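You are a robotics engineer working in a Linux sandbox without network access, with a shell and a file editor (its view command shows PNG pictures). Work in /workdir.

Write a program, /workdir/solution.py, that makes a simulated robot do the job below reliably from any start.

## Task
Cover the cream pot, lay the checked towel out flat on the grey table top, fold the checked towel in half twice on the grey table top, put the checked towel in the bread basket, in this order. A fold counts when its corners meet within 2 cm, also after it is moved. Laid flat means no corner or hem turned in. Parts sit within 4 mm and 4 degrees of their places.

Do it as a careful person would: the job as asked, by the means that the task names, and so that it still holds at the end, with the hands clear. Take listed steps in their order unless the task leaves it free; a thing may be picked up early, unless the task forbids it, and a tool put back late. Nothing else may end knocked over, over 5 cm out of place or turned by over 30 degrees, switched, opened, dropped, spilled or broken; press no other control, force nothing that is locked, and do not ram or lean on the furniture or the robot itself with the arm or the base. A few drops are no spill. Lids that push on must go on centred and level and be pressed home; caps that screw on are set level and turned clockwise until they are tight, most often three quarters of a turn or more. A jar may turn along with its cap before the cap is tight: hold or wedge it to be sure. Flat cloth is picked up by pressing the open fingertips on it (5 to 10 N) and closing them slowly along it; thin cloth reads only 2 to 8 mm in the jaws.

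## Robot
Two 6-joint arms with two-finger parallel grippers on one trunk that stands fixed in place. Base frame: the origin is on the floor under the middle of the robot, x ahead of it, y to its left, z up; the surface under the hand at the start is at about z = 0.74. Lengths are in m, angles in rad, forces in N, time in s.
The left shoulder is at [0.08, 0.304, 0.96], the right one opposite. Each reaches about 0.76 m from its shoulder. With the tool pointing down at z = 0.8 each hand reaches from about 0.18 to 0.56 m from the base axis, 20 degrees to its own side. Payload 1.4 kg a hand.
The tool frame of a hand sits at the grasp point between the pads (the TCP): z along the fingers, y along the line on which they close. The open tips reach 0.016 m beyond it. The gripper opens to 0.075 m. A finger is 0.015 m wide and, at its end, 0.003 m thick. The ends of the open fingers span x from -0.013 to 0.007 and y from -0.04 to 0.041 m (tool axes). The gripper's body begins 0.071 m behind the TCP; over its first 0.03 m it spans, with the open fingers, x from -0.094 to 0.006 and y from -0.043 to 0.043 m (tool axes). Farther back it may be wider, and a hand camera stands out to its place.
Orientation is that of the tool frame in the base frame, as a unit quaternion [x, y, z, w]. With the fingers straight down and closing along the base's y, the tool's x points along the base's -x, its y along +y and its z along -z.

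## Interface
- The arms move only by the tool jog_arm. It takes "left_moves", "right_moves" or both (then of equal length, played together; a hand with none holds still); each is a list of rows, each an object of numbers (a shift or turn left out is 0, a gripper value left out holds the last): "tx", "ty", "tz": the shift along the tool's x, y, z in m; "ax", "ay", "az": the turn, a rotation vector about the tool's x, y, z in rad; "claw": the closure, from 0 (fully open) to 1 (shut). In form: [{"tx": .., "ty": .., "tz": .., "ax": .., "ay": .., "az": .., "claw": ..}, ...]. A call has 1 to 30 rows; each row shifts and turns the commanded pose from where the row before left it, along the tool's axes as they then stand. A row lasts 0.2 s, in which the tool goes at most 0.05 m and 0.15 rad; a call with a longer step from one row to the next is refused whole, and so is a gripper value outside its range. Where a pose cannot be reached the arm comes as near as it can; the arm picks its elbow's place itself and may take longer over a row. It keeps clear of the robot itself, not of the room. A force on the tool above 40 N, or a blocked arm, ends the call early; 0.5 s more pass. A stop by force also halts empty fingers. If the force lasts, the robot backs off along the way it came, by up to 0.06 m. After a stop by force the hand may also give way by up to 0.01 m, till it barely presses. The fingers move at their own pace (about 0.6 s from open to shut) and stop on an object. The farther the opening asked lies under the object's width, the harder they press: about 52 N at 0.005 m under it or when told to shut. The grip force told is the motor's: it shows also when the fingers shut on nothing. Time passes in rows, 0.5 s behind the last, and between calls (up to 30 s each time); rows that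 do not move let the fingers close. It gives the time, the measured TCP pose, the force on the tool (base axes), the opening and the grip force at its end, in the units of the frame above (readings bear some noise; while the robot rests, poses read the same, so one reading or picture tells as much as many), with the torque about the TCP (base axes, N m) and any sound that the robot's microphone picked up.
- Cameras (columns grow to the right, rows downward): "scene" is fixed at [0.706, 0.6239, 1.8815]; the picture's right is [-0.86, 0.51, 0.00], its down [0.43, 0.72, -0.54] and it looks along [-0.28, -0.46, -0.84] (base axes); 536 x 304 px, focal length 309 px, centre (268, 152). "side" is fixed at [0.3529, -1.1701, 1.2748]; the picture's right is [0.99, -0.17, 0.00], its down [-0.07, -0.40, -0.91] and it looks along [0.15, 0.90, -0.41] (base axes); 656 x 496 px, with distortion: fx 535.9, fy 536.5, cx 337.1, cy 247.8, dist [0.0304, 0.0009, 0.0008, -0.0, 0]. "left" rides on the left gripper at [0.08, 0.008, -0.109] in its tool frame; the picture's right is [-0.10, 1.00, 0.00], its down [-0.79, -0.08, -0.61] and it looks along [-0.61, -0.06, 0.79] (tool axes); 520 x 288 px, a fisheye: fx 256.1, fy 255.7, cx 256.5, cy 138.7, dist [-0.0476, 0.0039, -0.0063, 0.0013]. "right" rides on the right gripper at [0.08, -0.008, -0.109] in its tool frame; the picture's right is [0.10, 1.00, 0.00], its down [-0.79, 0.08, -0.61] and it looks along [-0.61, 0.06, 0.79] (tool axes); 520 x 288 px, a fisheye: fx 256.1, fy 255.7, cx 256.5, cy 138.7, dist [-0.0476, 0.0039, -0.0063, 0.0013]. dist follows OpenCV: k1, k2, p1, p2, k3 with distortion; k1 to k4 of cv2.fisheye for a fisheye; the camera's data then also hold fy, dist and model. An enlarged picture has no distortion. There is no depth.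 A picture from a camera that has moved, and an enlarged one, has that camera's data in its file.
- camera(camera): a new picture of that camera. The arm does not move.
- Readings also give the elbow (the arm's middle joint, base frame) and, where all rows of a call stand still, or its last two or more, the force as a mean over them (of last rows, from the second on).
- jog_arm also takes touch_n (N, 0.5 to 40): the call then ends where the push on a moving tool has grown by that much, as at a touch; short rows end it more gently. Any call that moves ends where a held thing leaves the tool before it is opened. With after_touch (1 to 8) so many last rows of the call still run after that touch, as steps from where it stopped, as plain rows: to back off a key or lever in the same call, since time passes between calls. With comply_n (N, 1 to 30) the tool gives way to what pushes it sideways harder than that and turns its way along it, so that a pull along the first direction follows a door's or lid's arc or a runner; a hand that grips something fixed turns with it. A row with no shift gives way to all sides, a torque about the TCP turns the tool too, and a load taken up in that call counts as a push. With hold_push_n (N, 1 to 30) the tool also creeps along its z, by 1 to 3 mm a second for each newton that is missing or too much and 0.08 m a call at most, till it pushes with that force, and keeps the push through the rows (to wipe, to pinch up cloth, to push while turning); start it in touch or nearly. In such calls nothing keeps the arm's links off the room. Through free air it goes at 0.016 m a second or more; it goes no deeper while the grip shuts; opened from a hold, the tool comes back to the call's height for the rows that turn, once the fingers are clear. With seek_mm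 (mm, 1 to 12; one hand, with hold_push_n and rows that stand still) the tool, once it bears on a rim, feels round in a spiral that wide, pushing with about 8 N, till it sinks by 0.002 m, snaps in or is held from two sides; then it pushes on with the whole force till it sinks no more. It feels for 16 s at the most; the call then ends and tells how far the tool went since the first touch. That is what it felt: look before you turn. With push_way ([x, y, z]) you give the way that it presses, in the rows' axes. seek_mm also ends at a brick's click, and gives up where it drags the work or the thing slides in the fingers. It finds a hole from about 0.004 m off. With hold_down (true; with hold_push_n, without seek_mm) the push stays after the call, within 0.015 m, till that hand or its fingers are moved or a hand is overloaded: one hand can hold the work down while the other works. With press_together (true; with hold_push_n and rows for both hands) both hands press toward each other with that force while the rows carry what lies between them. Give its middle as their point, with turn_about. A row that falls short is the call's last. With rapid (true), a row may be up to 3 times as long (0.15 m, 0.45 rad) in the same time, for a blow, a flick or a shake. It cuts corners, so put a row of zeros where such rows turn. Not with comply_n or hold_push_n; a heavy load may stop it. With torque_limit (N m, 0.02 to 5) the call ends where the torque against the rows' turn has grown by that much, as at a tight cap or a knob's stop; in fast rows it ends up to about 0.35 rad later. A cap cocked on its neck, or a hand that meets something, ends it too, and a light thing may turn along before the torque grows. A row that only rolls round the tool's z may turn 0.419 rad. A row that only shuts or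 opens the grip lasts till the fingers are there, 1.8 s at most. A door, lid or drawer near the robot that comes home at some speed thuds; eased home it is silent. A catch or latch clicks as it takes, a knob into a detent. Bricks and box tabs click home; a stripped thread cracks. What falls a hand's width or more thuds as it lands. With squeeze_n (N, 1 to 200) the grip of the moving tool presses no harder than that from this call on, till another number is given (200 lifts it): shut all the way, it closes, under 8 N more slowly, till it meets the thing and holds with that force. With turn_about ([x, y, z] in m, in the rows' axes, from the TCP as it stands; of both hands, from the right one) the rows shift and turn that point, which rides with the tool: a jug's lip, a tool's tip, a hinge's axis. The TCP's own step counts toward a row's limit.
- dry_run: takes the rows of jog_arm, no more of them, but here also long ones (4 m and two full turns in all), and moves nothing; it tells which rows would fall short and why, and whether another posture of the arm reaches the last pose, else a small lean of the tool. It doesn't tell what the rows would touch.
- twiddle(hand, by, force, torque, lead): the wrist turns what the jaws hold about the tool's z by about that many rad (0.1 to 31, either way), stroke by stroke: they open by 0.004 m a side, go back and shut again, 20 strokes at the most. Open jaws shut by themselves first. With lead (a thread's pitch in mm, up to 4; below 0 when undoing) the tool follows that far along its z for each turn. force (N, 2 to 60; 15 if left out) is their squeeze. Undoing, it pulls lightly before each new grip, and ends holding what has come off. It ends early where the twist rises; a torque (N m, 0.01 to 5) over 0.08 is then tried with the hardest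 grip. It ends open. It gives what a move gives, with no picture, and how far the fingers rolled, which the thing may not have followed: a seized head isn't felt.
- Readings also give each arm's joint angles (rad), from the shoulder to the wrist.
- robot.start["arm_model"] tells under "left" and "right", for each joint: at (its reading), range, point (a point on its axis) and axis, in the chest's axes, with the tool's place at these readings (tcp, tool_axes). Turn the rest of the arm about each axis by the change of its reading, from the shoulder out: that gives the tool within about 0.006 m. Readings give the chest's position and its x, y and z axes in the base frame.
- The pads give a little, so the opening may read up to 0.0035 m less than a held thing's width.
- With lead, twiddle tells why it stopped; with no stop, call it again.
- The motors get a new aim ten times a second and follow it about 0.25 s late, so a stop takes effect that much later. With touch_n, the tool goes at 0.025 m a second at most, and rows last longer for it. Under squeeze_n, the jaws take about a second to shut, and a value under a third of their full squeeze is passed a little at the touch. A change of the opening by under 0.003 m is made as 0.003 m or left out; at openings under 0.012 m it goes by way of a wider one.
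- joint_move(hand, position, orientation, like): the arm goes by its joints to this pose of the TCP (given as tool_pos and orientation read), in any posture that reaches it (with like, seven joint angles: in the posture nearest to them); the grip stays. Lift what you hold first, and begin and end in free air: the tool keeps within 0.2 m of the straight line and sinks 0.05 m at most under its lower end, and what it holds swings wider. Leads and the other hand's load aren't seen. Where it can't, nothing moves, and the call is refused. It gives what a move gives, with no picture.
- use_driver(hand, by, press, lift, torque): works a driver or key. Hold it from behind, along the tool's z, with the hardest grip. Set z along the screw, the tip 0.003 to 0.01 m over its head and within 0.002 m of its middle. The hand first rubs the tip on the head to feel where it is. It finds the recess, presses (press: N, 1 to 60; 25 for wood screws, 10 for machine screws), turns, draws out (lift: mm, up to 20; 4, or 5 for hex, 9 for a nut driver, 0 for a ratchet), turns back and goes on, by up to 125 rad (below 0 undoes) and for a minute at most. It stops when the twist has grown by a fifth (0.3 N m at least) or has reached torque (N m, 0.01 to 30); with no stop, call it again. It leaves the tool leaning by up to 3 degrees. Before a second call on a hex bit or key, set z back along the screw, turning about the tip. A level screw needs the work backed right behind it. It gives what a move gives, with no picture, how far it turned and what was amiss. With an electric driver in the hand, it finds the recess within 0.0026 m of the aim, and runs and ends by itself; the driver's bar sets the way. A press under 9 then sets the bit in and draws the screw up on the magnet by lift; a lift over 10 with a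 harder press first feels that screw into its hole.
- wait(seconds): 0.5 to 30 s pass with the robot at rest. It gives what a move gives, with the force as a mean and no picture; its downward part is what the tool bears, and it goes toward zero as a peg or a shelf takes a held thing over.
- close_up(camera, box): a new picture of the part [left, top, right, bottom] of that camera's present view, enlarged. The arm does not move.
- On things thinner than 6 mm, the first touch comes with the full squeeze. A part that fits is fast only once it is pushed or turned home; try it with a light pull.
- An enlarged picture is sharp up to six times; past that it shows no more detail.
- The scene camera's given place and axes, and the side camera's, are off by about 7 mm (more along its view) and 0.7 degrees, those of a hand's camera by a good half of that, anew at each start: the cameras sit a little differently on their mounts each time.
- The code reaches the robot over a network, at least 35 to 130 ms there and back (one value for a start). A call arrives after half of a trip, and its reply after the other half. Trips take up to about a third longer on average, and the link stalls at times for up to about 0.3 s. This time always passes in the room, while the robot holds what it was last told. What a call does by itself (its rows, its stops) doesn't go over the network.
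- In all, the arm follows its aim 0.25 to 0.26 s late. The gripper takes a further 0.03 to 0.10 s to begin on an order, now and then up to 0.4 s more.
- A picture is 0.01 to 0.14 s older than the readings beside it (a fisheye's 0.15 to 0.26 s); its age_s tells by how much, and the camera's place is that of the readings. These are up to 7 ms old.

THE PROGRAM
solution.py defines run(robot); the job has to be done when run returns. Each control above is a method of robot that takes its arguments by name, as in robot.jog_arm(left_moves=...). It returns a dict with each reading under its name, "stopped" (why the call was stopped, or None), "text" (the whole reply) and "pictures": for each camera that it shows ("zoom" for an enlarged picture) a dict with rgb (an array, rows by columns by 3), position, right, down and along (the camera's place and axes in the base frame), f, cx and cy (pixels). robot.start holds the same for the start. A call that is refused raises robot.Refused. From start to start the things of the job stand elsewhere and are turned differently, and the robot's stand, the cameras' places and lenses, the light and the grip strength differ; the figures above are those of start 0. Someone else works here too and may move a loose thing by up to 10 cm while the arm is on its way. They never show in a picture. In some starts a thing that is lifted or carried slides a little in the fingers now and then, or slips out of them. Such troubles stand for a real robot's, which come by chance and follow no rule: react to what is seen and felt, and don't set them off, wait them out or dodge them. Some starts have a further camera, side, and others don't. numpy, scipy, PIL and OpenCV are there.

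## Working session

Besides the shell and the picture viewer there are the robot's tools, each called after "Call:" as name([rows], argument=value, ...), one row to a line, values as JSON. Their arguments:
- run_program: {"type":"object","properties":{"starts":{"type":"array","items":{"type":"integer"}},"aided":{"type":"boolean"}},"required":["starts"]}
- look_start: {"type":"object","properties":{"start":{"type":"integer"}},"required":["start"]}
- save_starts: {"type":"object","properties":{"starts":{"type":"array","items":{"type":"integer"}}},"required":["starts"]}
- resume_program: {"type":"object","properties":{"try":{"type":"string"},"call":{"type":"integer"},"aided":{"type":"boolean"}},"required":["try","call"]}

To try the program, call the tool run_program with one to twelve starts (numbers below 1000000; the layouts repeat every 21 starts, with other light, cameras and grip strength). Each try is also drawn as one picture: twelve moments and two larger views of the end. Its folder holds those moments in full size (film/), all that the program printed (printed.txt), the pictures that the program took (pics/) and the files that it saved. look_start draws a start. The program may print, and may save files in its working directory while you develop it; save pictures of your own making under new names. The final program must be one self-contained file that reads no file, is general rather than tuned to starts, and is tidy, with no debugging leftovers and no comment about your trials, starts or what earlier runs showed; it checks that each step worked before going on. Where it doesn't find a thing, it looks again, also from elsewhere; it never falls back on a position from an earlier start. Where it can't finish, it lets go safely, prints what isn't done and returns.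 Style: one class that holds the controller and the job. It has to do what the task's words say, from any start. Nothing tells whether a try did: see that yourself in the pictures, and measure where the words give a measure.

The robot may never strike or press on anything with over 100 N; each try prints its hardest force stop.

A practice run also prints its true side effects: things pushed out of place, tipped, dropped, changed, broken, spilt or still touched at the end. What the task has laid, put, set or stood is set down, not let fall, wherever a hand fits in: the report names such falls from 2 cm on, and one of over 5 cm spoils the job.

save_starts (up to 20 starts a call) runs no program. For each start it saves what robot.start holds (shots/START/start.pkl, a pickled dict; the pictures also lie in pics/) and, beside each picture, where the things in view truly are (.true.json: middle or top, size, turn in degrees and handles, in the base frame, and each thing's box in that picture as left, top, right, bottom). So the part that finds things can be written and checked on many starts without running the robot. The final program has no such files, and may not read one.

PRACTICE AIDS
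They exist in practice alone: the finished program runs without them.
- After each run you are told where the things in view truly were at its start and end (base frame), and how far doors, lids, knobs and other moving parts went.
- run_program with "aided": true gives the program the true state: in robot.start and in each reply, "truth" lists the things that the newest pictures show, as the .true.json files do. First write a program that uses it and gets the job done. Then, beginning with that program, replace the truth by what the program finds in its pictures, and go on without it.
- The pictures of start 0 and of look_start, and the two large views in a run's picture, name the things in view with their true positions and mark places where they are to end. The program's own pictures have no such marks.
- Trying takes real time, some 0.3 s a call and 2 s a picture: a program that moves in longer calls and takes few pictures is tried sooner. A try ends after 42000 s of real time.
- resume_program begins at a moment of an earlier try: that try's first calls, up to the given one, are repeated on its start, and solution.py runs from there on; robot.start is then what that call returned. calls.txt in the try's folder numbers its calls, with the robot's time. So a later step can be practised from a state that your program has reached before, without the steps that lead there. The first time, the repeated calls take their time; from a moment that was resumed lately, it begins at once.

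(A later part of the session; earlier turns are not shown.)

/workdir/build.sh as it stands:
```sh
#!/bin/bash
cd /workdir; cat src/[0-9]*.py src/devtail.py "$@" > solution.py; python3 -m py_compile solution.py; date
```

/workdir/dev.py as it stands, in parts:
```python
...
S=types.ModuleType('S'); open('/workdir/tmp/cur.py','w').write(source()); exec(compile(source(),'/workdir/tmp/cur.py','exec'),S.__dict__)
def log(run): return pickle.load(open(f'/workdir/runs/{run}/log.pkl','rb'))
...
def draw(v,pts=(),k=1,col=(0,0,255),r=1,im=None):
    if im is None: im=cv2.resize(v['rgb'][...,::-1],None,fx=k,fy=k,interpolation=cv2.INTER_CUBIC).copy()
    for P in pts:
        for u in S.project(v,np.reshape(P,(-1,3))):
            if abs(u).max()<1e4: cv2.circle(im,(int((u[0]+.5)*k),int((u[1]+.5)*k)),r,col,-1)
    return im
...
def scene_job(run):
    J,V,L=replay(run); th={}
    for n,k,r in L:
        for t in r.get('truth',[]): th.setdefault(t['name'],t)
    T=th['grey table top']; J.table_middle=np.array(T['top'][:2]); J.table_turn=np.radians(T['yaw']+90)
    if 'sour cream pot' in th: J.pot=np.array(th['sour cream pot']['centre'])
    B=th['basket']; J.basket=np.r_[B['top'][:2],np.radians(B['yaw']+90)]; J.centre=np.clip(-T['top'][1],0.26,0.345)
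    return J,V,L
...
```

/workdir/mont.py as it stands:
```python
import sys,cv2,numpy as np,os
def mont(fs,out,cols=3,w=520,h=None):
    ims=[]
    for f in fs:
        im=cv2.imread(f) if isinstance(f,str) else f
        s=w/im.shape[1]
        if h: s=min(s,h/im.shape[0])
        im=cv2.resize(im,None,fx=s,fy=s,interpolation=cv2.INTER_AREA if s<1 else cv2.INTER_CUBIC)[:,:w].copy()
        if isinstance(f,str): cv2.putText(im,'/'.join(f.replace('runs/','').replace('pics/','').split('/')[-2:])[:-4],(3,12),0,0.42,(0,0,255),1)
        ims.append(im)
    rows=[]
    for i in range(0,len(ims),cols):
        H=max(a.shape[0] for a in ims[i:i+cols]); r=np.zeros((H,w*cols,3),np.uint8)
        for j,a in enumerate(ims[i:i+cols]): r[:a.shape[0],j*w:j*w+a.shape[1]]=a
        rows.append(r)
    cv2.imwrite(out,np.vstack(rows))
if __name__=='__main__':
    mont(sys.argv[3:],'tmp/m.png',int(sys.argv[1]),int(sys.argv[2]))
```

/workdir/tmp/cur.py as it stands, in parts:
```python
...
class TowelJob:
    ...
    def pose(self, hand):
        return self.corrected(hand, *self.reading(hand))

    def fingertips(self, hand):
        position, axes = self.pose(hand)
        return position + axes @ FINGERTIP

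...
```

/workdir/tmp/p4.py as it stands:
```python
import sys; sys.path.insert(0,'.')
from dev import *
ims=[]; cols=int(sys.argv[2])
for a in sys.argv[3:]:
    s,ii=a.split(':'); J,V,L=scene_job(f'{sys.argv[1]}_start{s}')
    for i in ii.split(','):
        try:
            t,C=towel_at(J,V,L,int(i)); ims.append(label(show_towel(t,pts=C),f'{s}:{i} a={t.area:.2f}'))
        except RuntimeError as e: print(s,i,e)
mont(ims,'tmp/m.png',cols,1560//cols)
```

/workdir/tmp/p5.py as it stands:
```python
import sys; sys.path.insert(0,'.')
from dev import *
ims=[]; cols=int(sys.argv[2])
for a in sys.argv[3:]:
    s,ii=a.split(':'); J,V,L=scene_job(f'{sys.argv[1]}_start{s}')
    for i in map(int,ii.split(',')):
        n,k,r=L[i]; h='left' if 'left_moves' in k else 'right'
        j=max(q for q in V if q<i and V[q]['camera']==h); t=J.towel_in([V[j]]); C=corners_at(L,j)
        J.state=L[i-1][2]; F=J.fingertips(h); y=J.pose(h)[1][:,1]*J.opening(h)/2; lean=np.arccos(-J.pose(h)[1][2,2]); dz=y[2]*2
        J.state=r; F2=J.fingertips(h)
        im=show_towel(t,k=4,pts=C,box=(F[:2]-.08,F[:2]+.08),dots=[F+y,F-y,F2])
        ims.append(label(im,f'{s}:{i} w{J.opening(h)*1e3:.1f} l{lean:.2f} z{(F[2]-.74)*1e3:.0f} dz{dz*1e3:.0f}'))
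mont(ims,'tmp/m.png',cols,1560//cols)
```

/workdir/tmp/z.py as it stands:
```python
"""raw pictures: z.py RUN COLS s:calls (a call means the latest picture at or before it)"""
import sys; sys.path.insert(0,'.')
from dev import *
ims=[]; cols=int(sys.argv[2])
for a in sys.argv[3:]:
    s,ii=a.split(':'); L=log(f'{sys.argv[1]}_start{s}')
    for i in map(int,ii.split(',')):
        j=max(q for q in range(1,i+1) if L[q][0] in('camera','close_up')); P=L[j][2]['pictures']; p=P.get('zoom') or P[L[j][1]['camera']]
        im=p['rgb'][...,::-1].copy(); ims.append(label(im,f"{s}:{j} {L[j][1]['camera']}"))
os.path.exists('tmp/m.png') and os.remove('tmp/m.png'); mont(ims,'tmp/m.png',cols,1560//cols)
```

View /workdir/tmp/m.png

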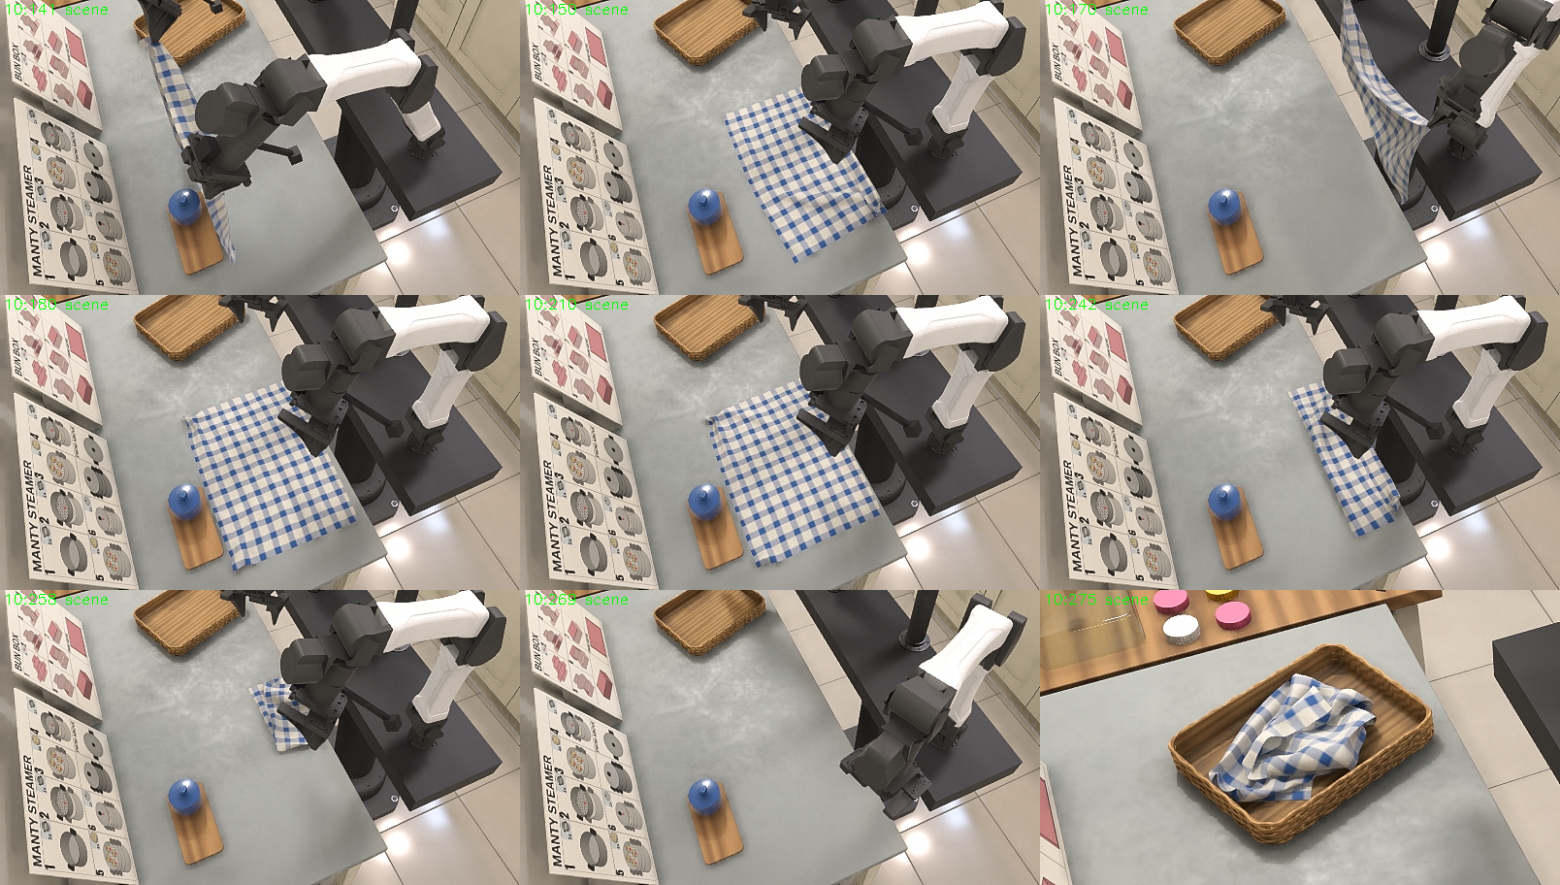

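```bash
cd /workdir && export OMP_NUM_THREADS=1 && python3 - <<'E'
from dev import *
L=log('010_start10')
print([(i,L[i][1]['camera'][0]) for i in range(170,len(L)) if L[i][0] in('camera','close_up')])
E
python3 tmp/z.py 010 2 10:208,209,231,232,240,241
```

```text
[(170, 's'), (178, 'l'), (179, 'r'), (180, 's'), (183, 'r'), (192, 'l'), (200, 's'), (208, 'l'), (209, 'r'), (210, 's'), (212, 'l'), (213, 'r'), (216, 'r'), (224, 'l'), (231, 'l'), (232, 'r'), (240, 'l'), (241, 'r'), (242, 's'), (256, 'l'), (257, 'r'), (258, 's'), (269, 's'), (275, 's')]
```

View /workdir/tmp/m.png

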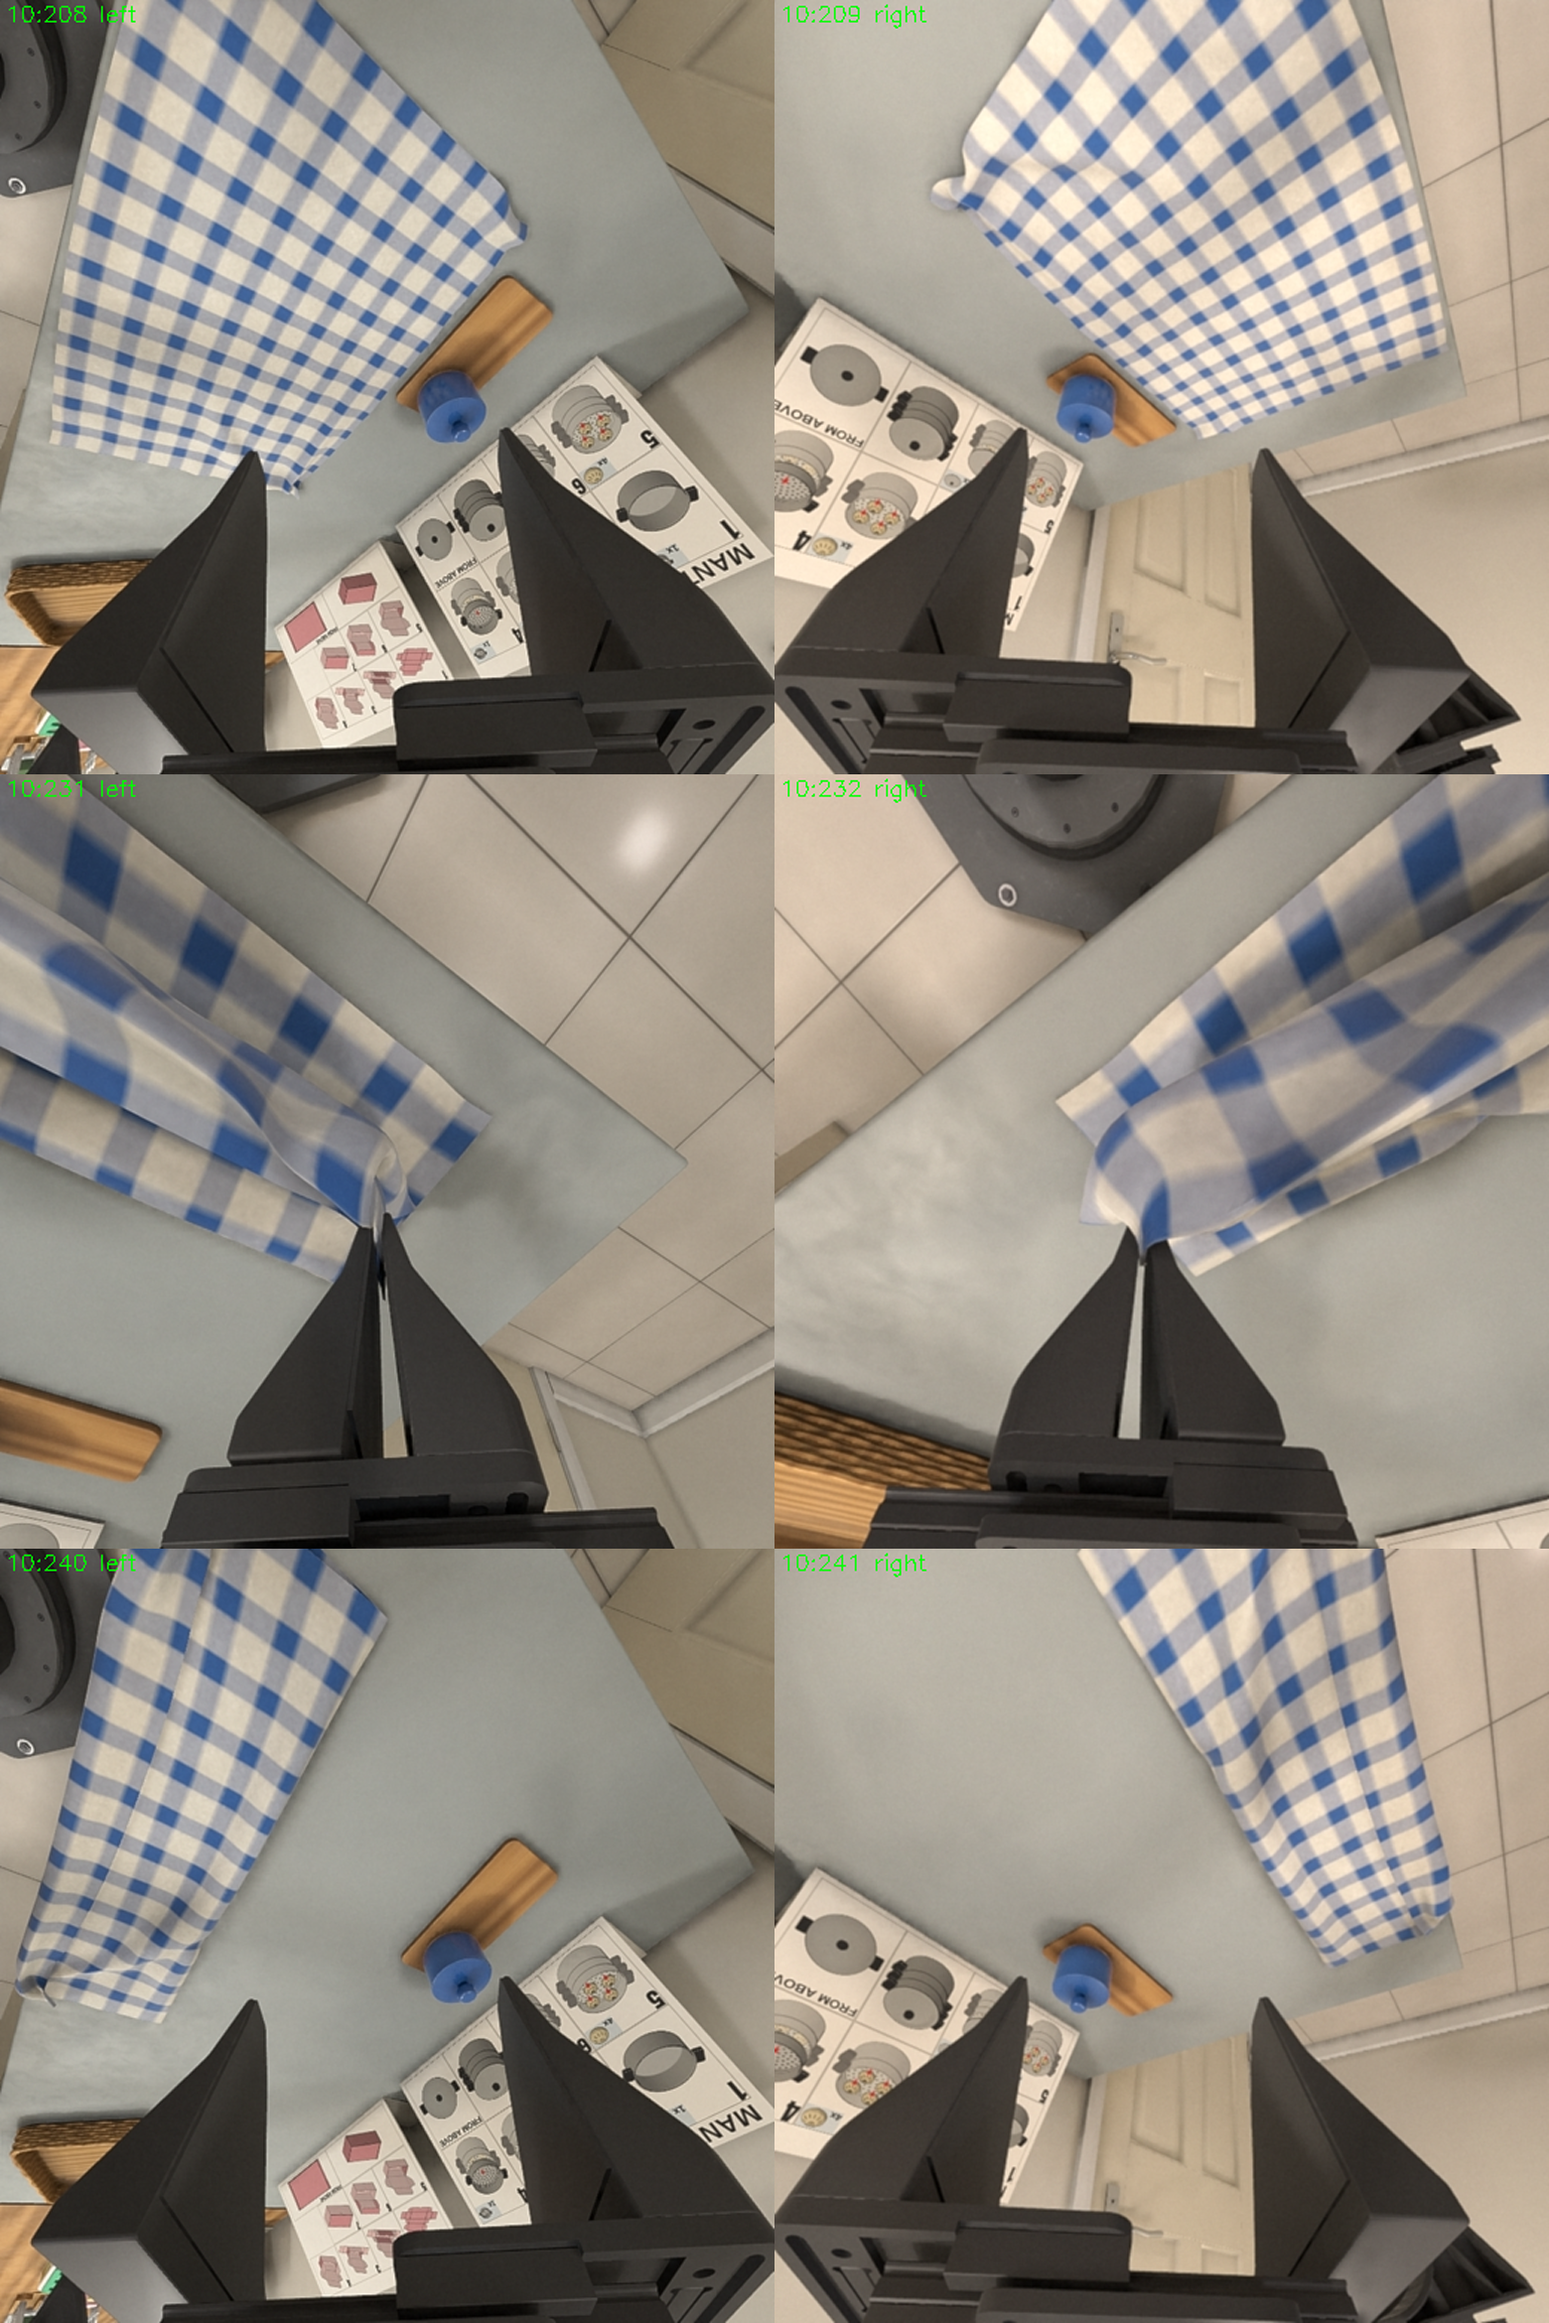

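```bash
cd /workdir && export OMP_NUM_THREADS=1 && which gcc cc g++ clang tcc rustc go; python3 -c "import mujoco" ; python3 -c "import numba"; python3 - <<'E'
from dev import *
for s in (0,1,2,4,6,7,8,10,12,13,15,16):
    L=log(f'010_start{s}')
    print(s,' '.join(f"{i}{'L' if 'left_moves' in L[i][1] else 'R'}{L[i][2]['left_grip_width' if 'left_moves' in L[i][1] else 'right_grip_width']*1e3:.1f}" for i in range(len(L)) if 'hold_push_n' in L[i][1]))
E
```

```text
0 26L2.4 44R4.2 56L5.6 84L4.2 102R3.8 113L2.4 133R2.8 157R3.8
1 72L1.8 89R3.0 101L3.7 122R3.0 131L3.0 151R3.0 160L1.6 180R3.0 207L1.8 216R2.8 235L2.1 252R0.0
2 26L0.0 40L3.0 58R3.8 70L2.4 93L3.5 101R26.7 122R1.9 133L3.8
4 27R0.0 40R2.3 58R6.8 70L2.3 102L3.8 123R2.3 140R3.4 152L3.4
6 68L2.0 86R7.4 99L2.7 120R2.7 132L3.9 153R2.7 162L2.3 182R2.0 190L2.3 214R2.0 223L2.3 242L0.0
7 74L3.2 92R3.6 118R2.2 136R3.0 148L2.9 165R2.7 182R6.8 208R4.0 227R3.6 239L3.0
8 26R0.0 39R3.0 56R3.4 67L3.4 100L1.9 109R2.7 129L1.9 138R3.4
10 71L2.9 88R3.2 101L11.1 122R1.8 130R2.2 138L3.4 158R2.0 167L2.2 188R1.9 197L3.0 220R2.4 228L2.7 248L1.6 265R2.7
12 58L20.5 71L2.3 89R4.0 124L19.1
13 74L2.1 91R3.4 103L4.7 124R2.9 134L60.1 152R2.1 170R2.9 182L59.8 199R3.9 217R1.8 229L5.7
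15 26L1.9 44R4.2 56L2.6 76L2.7
16 26L2.3 44R4.6 70R6.3 90R4.0 110R2.6which: no gcc in (/usr/local/sbin:/usr/local/bin:/usr/sbin:/usr/bin:/sbin:/bin)
which: no cc in (/usr/local/sbin:/usr/local/bin:/usr/sbin:/usr/bin:/sbin:/bin)
which: no g++ in (/usr/local/sbin:/usr/local/bin:/usr/sbin:/usr/bin:/sbin:/bin)
which: no clang in (/usr/local/sbin:/usr/local/bin:/usr/sbin:/usr/bin:/sbin:/bin)
which: no tcc in (/usr/local/sbin:/usr/local/bin:/usr/sbin:/usr/bin:/sbin:/bin)
which: no rustc in (/usr/local/sbin:/usr/local/bin:/usr/sbin:/usr/bin:/sbin:/bin)
which: no go in (/usr/local/sbin:/usr/local/bin:/usr/sbin:/usr/bin:/sbin:/bin)
Traceback (most recent call last):
  File "<string>", line 1, in <module>
    import numba
ModuleNotFoundError: No module named 'numba'
```

```bash
cd /workdir && export OMP_NUM_THREADS=1 && rm -f tmp/m.png; python3 tmp/p5.py 010 6 0:44,56,102,113 1:89,101 2:58,70 4:58,70 6:86,99 7:92,136,148 8:56,67 10:88,101 13:91,103 15:44,56 16:44
```

```text
(no output)
```

View /workdir/tmp/m.png

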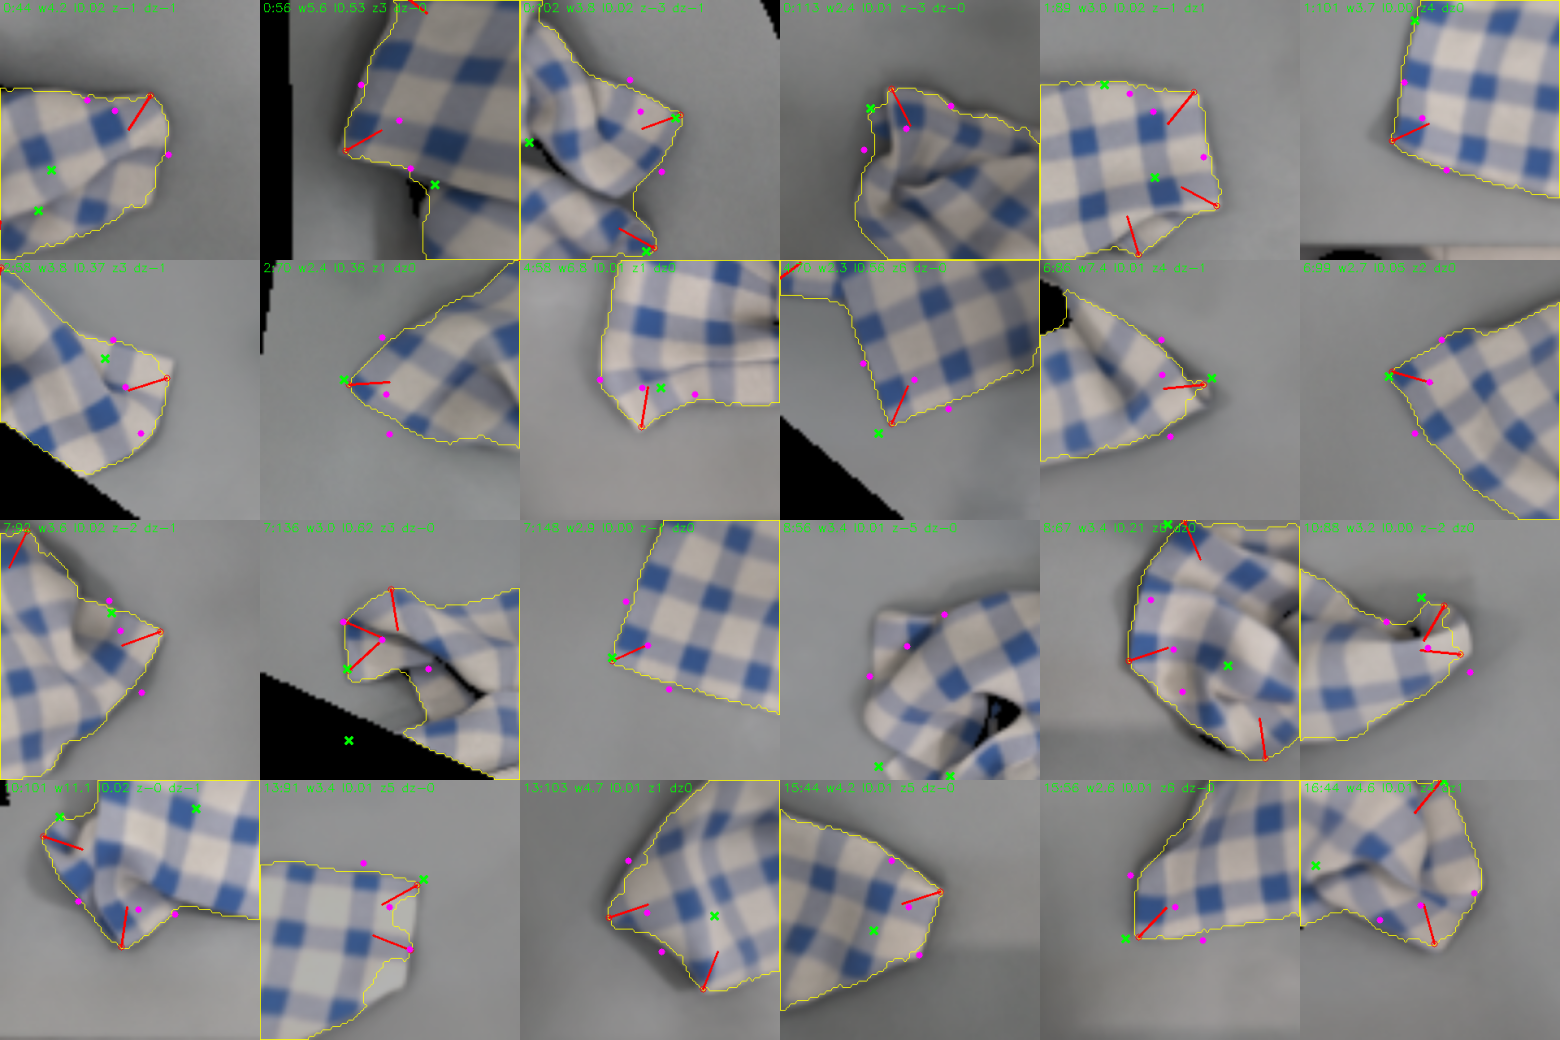

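```bash
cd /workdir && export OMP_NUM_THREADS=1 && rm -f tmp/m.png; python3 tmp/p4.py 010 3 6:111,144 7:159 13:115,241 15:68 0:124 4:164 1:113
```

```text
(no output)
```

View /workdir/tmp/m.png

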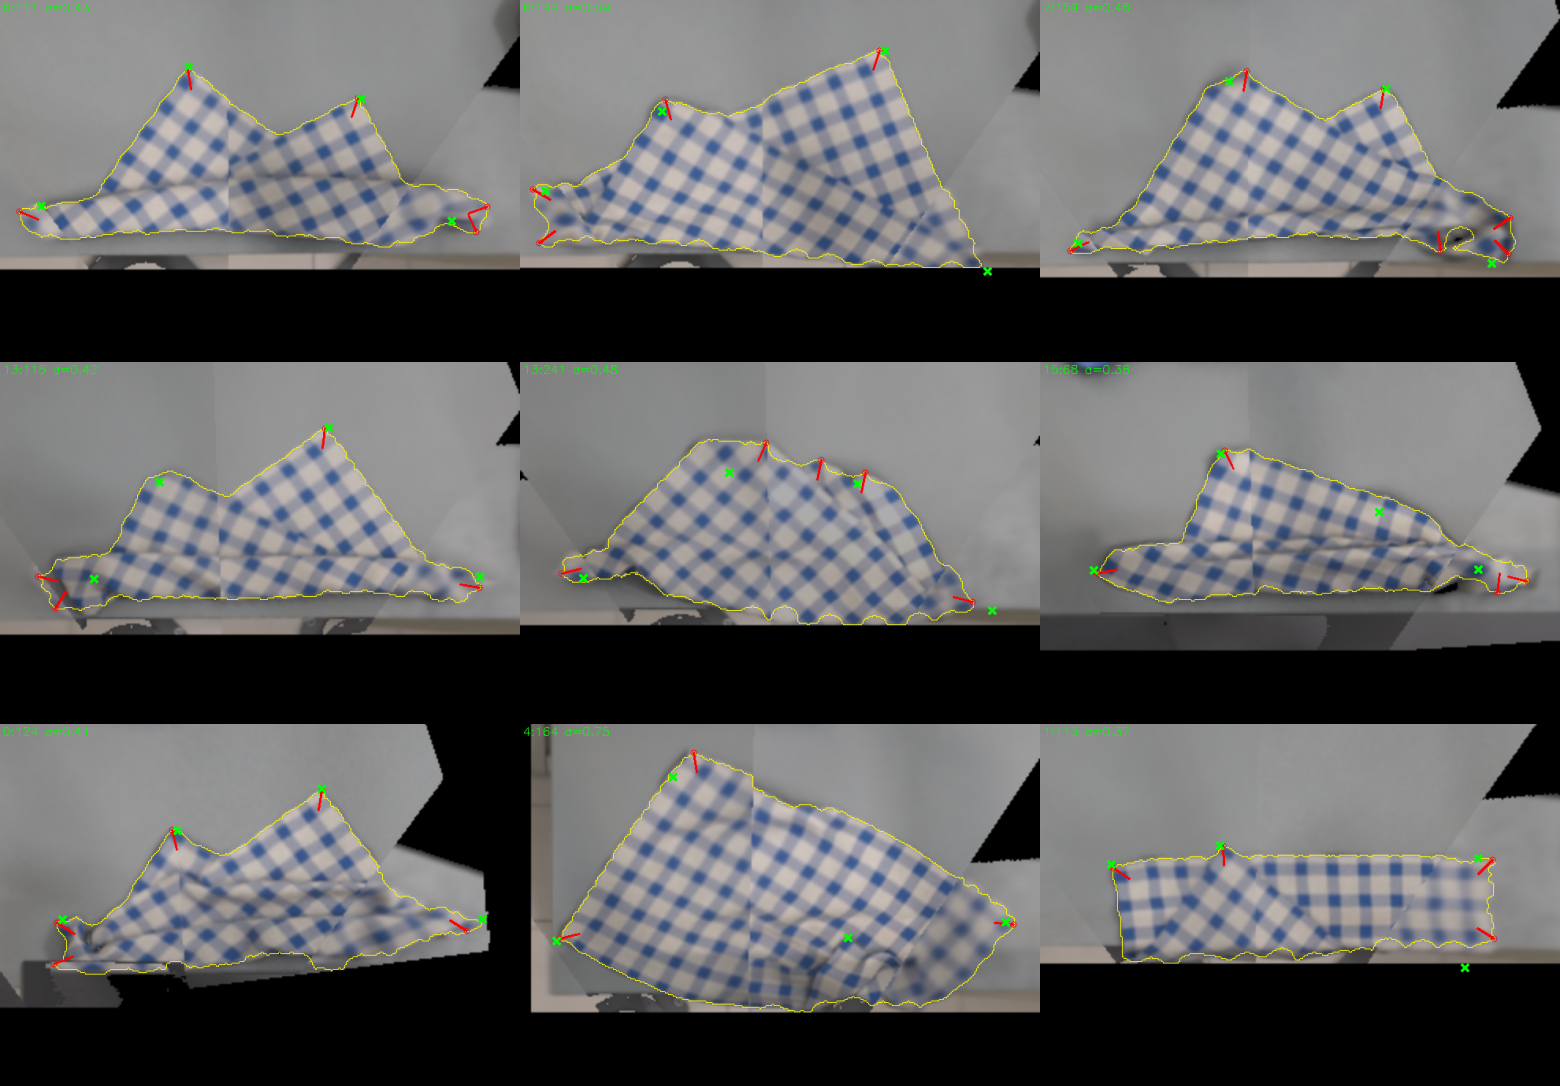

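```bash
cd /workdir
cat > tmp/e3.py <<'E'
def experiment(R):
    import os
    print(time.strftime('%H:%M:%S'),os.getcwd(),file=sys.__stdout__); R.wait(seconds=10); print(time.strftime('%H:%M:%S'),list(R.start.keys())[:40],file=sys.__stdout__)
E
./build.sh tmp/e3.py
```

```text
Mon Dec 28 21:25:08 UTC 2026
```

Call:
resume_program(try="010_start10", call=9)

```text
start 10: the program ran to its end; ended at 18 s after 1 calls; force stops 0; side effects: none; picture: runs/011_start10/film.png
truly, at the start (base frame, m): sour cream lid middle [0.6, 0.283, 0.767], turned 45.0 degrees; checked towel middle [0.43, 0.27, 0.761], its own corners [[0.332, 0.233, 0.741], [0.371, 0.376, 0.749], [0.411, 0.306, 0.776], [0.431, 0.162, 0.774]], 22% lying open; grey table top top [0.585, -0.125, 0.74], turned -90.0 degrees; basket top [0.445, -0.453, 0.745], turned -67.0 degrees; sour cream pot middle [0.635, 0.18, 0.775], turned -90.0 degrees; serving board middle [0.635, 0.23, 0.744], turned -90.0 degrees
truly, at the end (base frame, m): sour cream lid middle [0.6, 0.283, 0.767], turned 45.0 degrees; checked towel middle [0.43, 0.27, 0.761], its own corners [[0.332, 0.233, 0.741], [0.371, 0.376, 0.749], [0.411, 0.306, 0.776], [0.431, 0.162, 0.774]], 22% lying open; grey table top top [0.585, -0.125, 0.74], turned -90.0 degrees; basket top [0.445, -0.453, 0.745], turned -67.0 degrees; sour cream pot middle [0.635, 0.18, 0.775], turned -90.0 degrees; serving board middle [0.635, 0.23, 0.744], turned -90.0 degrees; bread basket middle [0.445, -0.453, 0.762], turned -67.0 degrees; steamer leaflet middle [0.864, 0.11, 0.883], turned -90.0 degrees
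21:27:08 /workdir/runs/011_start10
21:27:32 ['stopped', 'text', 'time_s', 'left_tool_pos', 'left_orientation', 'left_force', 'left_ft_torque', 'left_grip_width', 'left_grip_force', 'left_joint angles', 'left_elbow', 'right_tool_pos', 'right_orientation', 'right_force', 'right_ft_torque', 'right_grip_width', 'right_grip_force', 'right_joint angles', 'right_elbow', 'chest position', 'chest axes', 'taken', 'pictures', 'arm_model']
```

Call:
resume_program(try="010_start6", call=9)

```text
start 6: the program ran to its end; ended at 17 s after 1 calls; force stops 0; side effects: none; picture: runs/012_start6/film.png
truly, at the start (base frame, m): sour cream lid middle [0.656, 0.304, 0.767], turned -143.0 degrees; checked towel middle [0.411, 0.262, 0.763], its own corners [[0.313, 0.238, 0.741], [0.366, 0.377, 0.742], [0.41, 0.296, 0.783], [0.383, 0.166, 0.757]], 21% lying open; grey table top top [0.585, -0.125, 0.74], turned -90.0 degrees; basket top [0.441, -0.395, 0.745], turned -68.0 degrees; sour cream pot middle [0.635, 0.18, 0.775], turned -90.0 degrees; serving board middle [0.635, 0.23, 0.744], turned -90.0 degrees; bread basket middle [0.441, -0.395, 0.762], turned -68.0 degrees
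truly, at the end (base frame, m): sour cream lid middle [0.656, 0.304, 0.767], turned -143.0 degrees; checked towel middle [0.411, 0.262, 0.763], its own corners [[0.313, 0.238, 0.741], [0.366, 0.377, 0.742], [0.41, 0.296, 0.783], [0.383, 0.166, 0.757]], 21% lying open; grey table top top [0.585, -0.125, 0.74], turned -90.0 degrees; basket top [0.441, -0.395, 0.745], turned -68.0 degrees; sour cream pot middle [0.635, 0.18, 0.775], turned -90.0 degrees; serving board middle [0.635, 0.23, 0.744], turned -90.0 degrees; bread basket middle [0.441, -0.395, 0.762], turned -68.0 degrees; steamer leaflet middle [0.864, 0.11, 0.883], turned -90.0 degrees
21:28:41 /workdir/runs/012_start6
21:29:02 ['stopped', 'text', 'time_s', 'left_tool_pos', 'left_orientation', 'left_force', 'left_ft_torque', 'left_grip_width', 'left_grip_force', 'left_joint angles', 'left_elbow', 'right_tool_pos', 'right_orientation', 'right_force', 'right_ft_torque', 'right_grip_width', 'right_grip_force', 'right_joint angles', 'right_elbow', 'chest position', 'chest axes', 'taken', 'pictures', 'arm_model']
```

```bash
cd /workdir && export OMP_NUM_THREADS=1 && python3 - <<'E'
from dev import *
for s,i in ((0,60),(0,138),(2,78),(4,76),(8,74),(13,134),(15,81),(12,111)):
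    J,V,L=scene_job(f'010_start{s}'); n,k,r=L[i]; J.state=r
    print(s,i,(r['stopped'] or r['text'][:110])[:110])
    for h in S.HANDS:
        if h+'_moves' in k: print('   ',h,'tip',J.fingertips(h).round(3),'q',np.round(r[h+'_joint angles'],2),'z',J.pose(h)[1][:,2].round(2),'x',J.pose(h)[1][:,0].round(2),'F',np.round(r[h+'_force']))
E
python3 tmp/z.py 010 3 0:61 2:79 4:77 8:75 13:135 15:82
```

```text
0 60 stopped in row 18 (left hand): the arm was blocked; the commanded pose is now the measured one
    left tip [0.235 0.309 0.859] q [-0.28  0.07  0.    2.24  1.06  1.14 -0.7 ] z [-0.   -0.46 -0.89] x [-0.94  0.31 -0.16] F [ 1. -2. -1.]
    right tip [ 0.28  -0.037  0.859] q [0.64 0.17 0.   2.13 0.46 1.18 0.19] z [ 0.06  0.5  -0.86] x [-0.84 -0.44 -0.32] F [-2.  2. -0.]
0 138 time_s: 250.1
left_tool_pos: [0.1938, 0.357, 0.8813]
left_orientation: [0.374, 0.887, 0.092, -0.253]
left_forc
    left tip [0.179 0.367 0.855] q [ 0.13  0.14  0.    2.33  1.13  1.88 -0.6 ] z [-0.32  0.31 -0.89] x [-0.65  0.61  0.45] F [ 1. -1.  2.]
2 78 stopped in row 1 (right hand): the force on the tool passed its limit at 40 N (the readings are from after the
    left tip [0.315 0.266 0.747] q [ 0.25  0.46  0.    2.23  0.41  1.66 -0.21] z [-0.01  0.07 -1.  ] x [-0.88  0.47  0.04] F [ 0.  0. -0.]
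    right tip [ 0.313 -0.266  0.743] q [ 0.24  0.52  0.    2.17  0.47  1.64 -0.26] z [-0.02 -0.06 -1.  ] x [-0.88 -0.47  0.04] F [0. 1. 2.]
4 76 stopped in row 3 (right hand): the arm was blocked; the commanded pose is now the measured one
    left tip [0.231 0.109 0.748] q [0.57 0.55 0.   2.18 0.49 1.19 0.1 ] z [-0.27 -0.22 -0.94] x [-0.89  0.44  0.15] F [ 0. -2.  2.]
    right tip [ 0.216 -0.303  0.749] q [-0.09  0.38  0.    2.41  0.6   1.35 -0.57] z [-0.17  0.23 -0.96] x [-0.89 -0.46  0.04] F [0. 3. 1.]
8 74 stopped in row 2 (right hand): the arm was blocked; the commanded pose is now the measured one
    left tip [0.234 0.106 0.748] q [0.62 0.5  0.   2.2  0.46 1.31 0.19] z [-0.16 -0.21 -0.96] x [-0.9   0.43  0.05] F [ 1. -2.  3.]
    right tip [ 0.22  -0.308  0.742] q [-0.07  0.36  0.    2.45  0.5   1.38 -0.59] z [-0.11  0.17 -0.98] x [-0.9  -0.44  0.02] F [0. 3. 1.]
13 134 time_s: 191.3
left_tool_pos: [0.2555, -0.1423, 0.7606]
left_orientation: [0.25, 0.968, -0.009, 0.026]
left_for
    left tip [ 0.255 -0.143  0.742] q [1.11 1.17 0.   0.89 1.04 1.6  0.61] z [ 0.05 -0.04 -1.  ] x [-0.87  0.49 -0.06] F [ 2. -3.  6.]
15 81 time_s: 144.4
left_tool_pos: [0.3423, 0.1335, 0.7958]
left_orientation: [-0.313, 0.949, -0.035, 0.027]
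left_fo
    right tip [ 0.209 -0.179  0.828] q [ 0.65 -0.12  0.    2.5   0.84  1.26 -1.96] z [-0.26  0.18 -0.95] x [ 0.77 -0.55 -0.32] F [0. 0. 1.]
12 111 stopped in row 14 (left hand): the force on the tool passed its limit at 40 N (the readings are from after the
    left tip [0.573 0.322 0.777] q [-0.03  1.09  0.    0.88  1.02  1.35 -1.1 ] z [ 0.13 -0.21 -0.97] x [-0.5   0.83 -0.25] F [4. 1. 0.]
```

View /workdir/tmp/m.png

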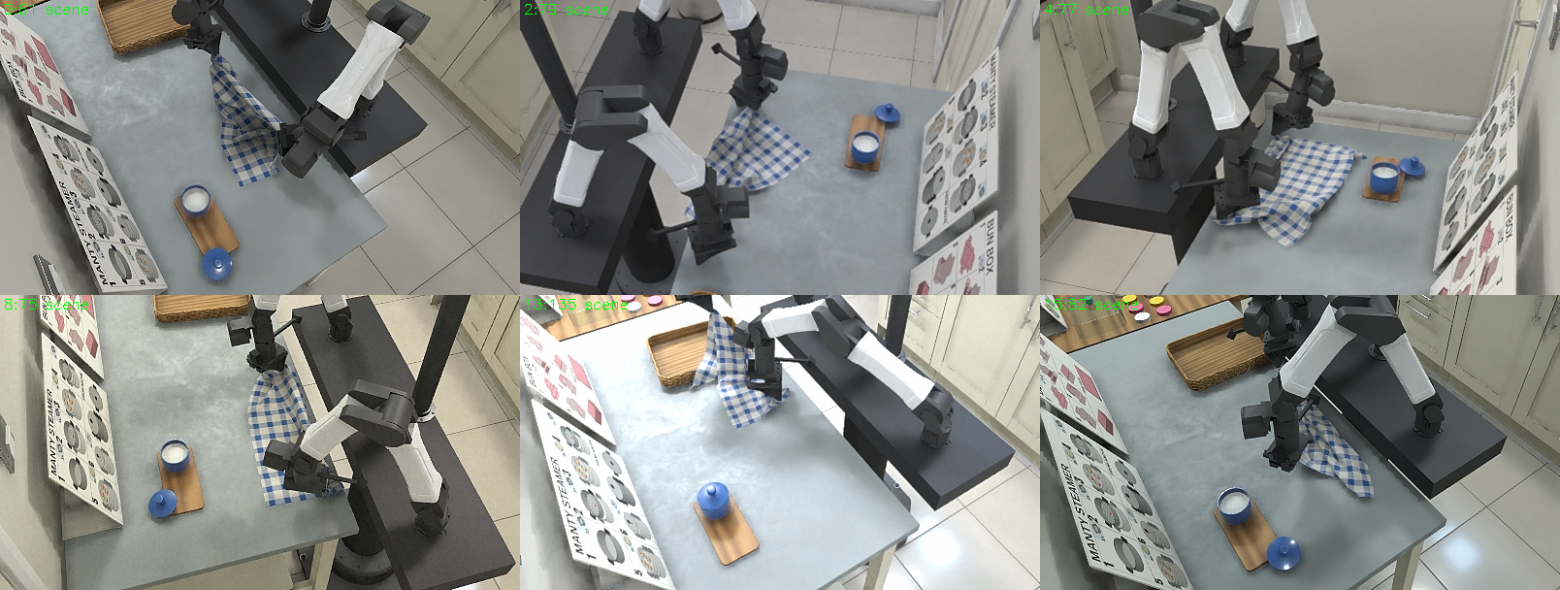

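```bash
cd /workdir && export OMP_NUM_THREADS=1 && python3 - <<'E'
from dev import *
ims=[]
for s,i in ((4,77),(8,75),(2,79),(13,135)):
    J,V,L=scene_job(f'010_start{s}'); v=V[i]; J.state=L[i][2] if 'left_tool_pos' in L[i][2] else L[i-1][2]
    im=draw(v,k=1.5)
    for h in S.HANDS:
        p,A=J.pose(h)
        draw(v,[p+np.array([[x,0,z] for x in (0,.05,.1,.15) for z in (0,-.05,-.1,-.15,-.2)])@A.T],k=1.5,im=im,r=2,col=(0,255,255))
        draw(v,[p+np.array([[.08,0,-.109]])@A.T],k=1.5,im=im,r=3,col=(0,0,255))
    draw(v,[np.array([[x,y,z] for x in (0.1,.15) for y in np.arange(-.5,.51,.1) for z in (.9,)])],k=1.5,im=im,r=2,col=(0,255,0))
    ims.append(im); print(v['rgb'].shape)
mont(ims,'tmp/m.png',2,780)
E
```

```text
(304, 536, 3)
(304, 536, 3)
(304, 536, 3)
(304, 536, 3)
```

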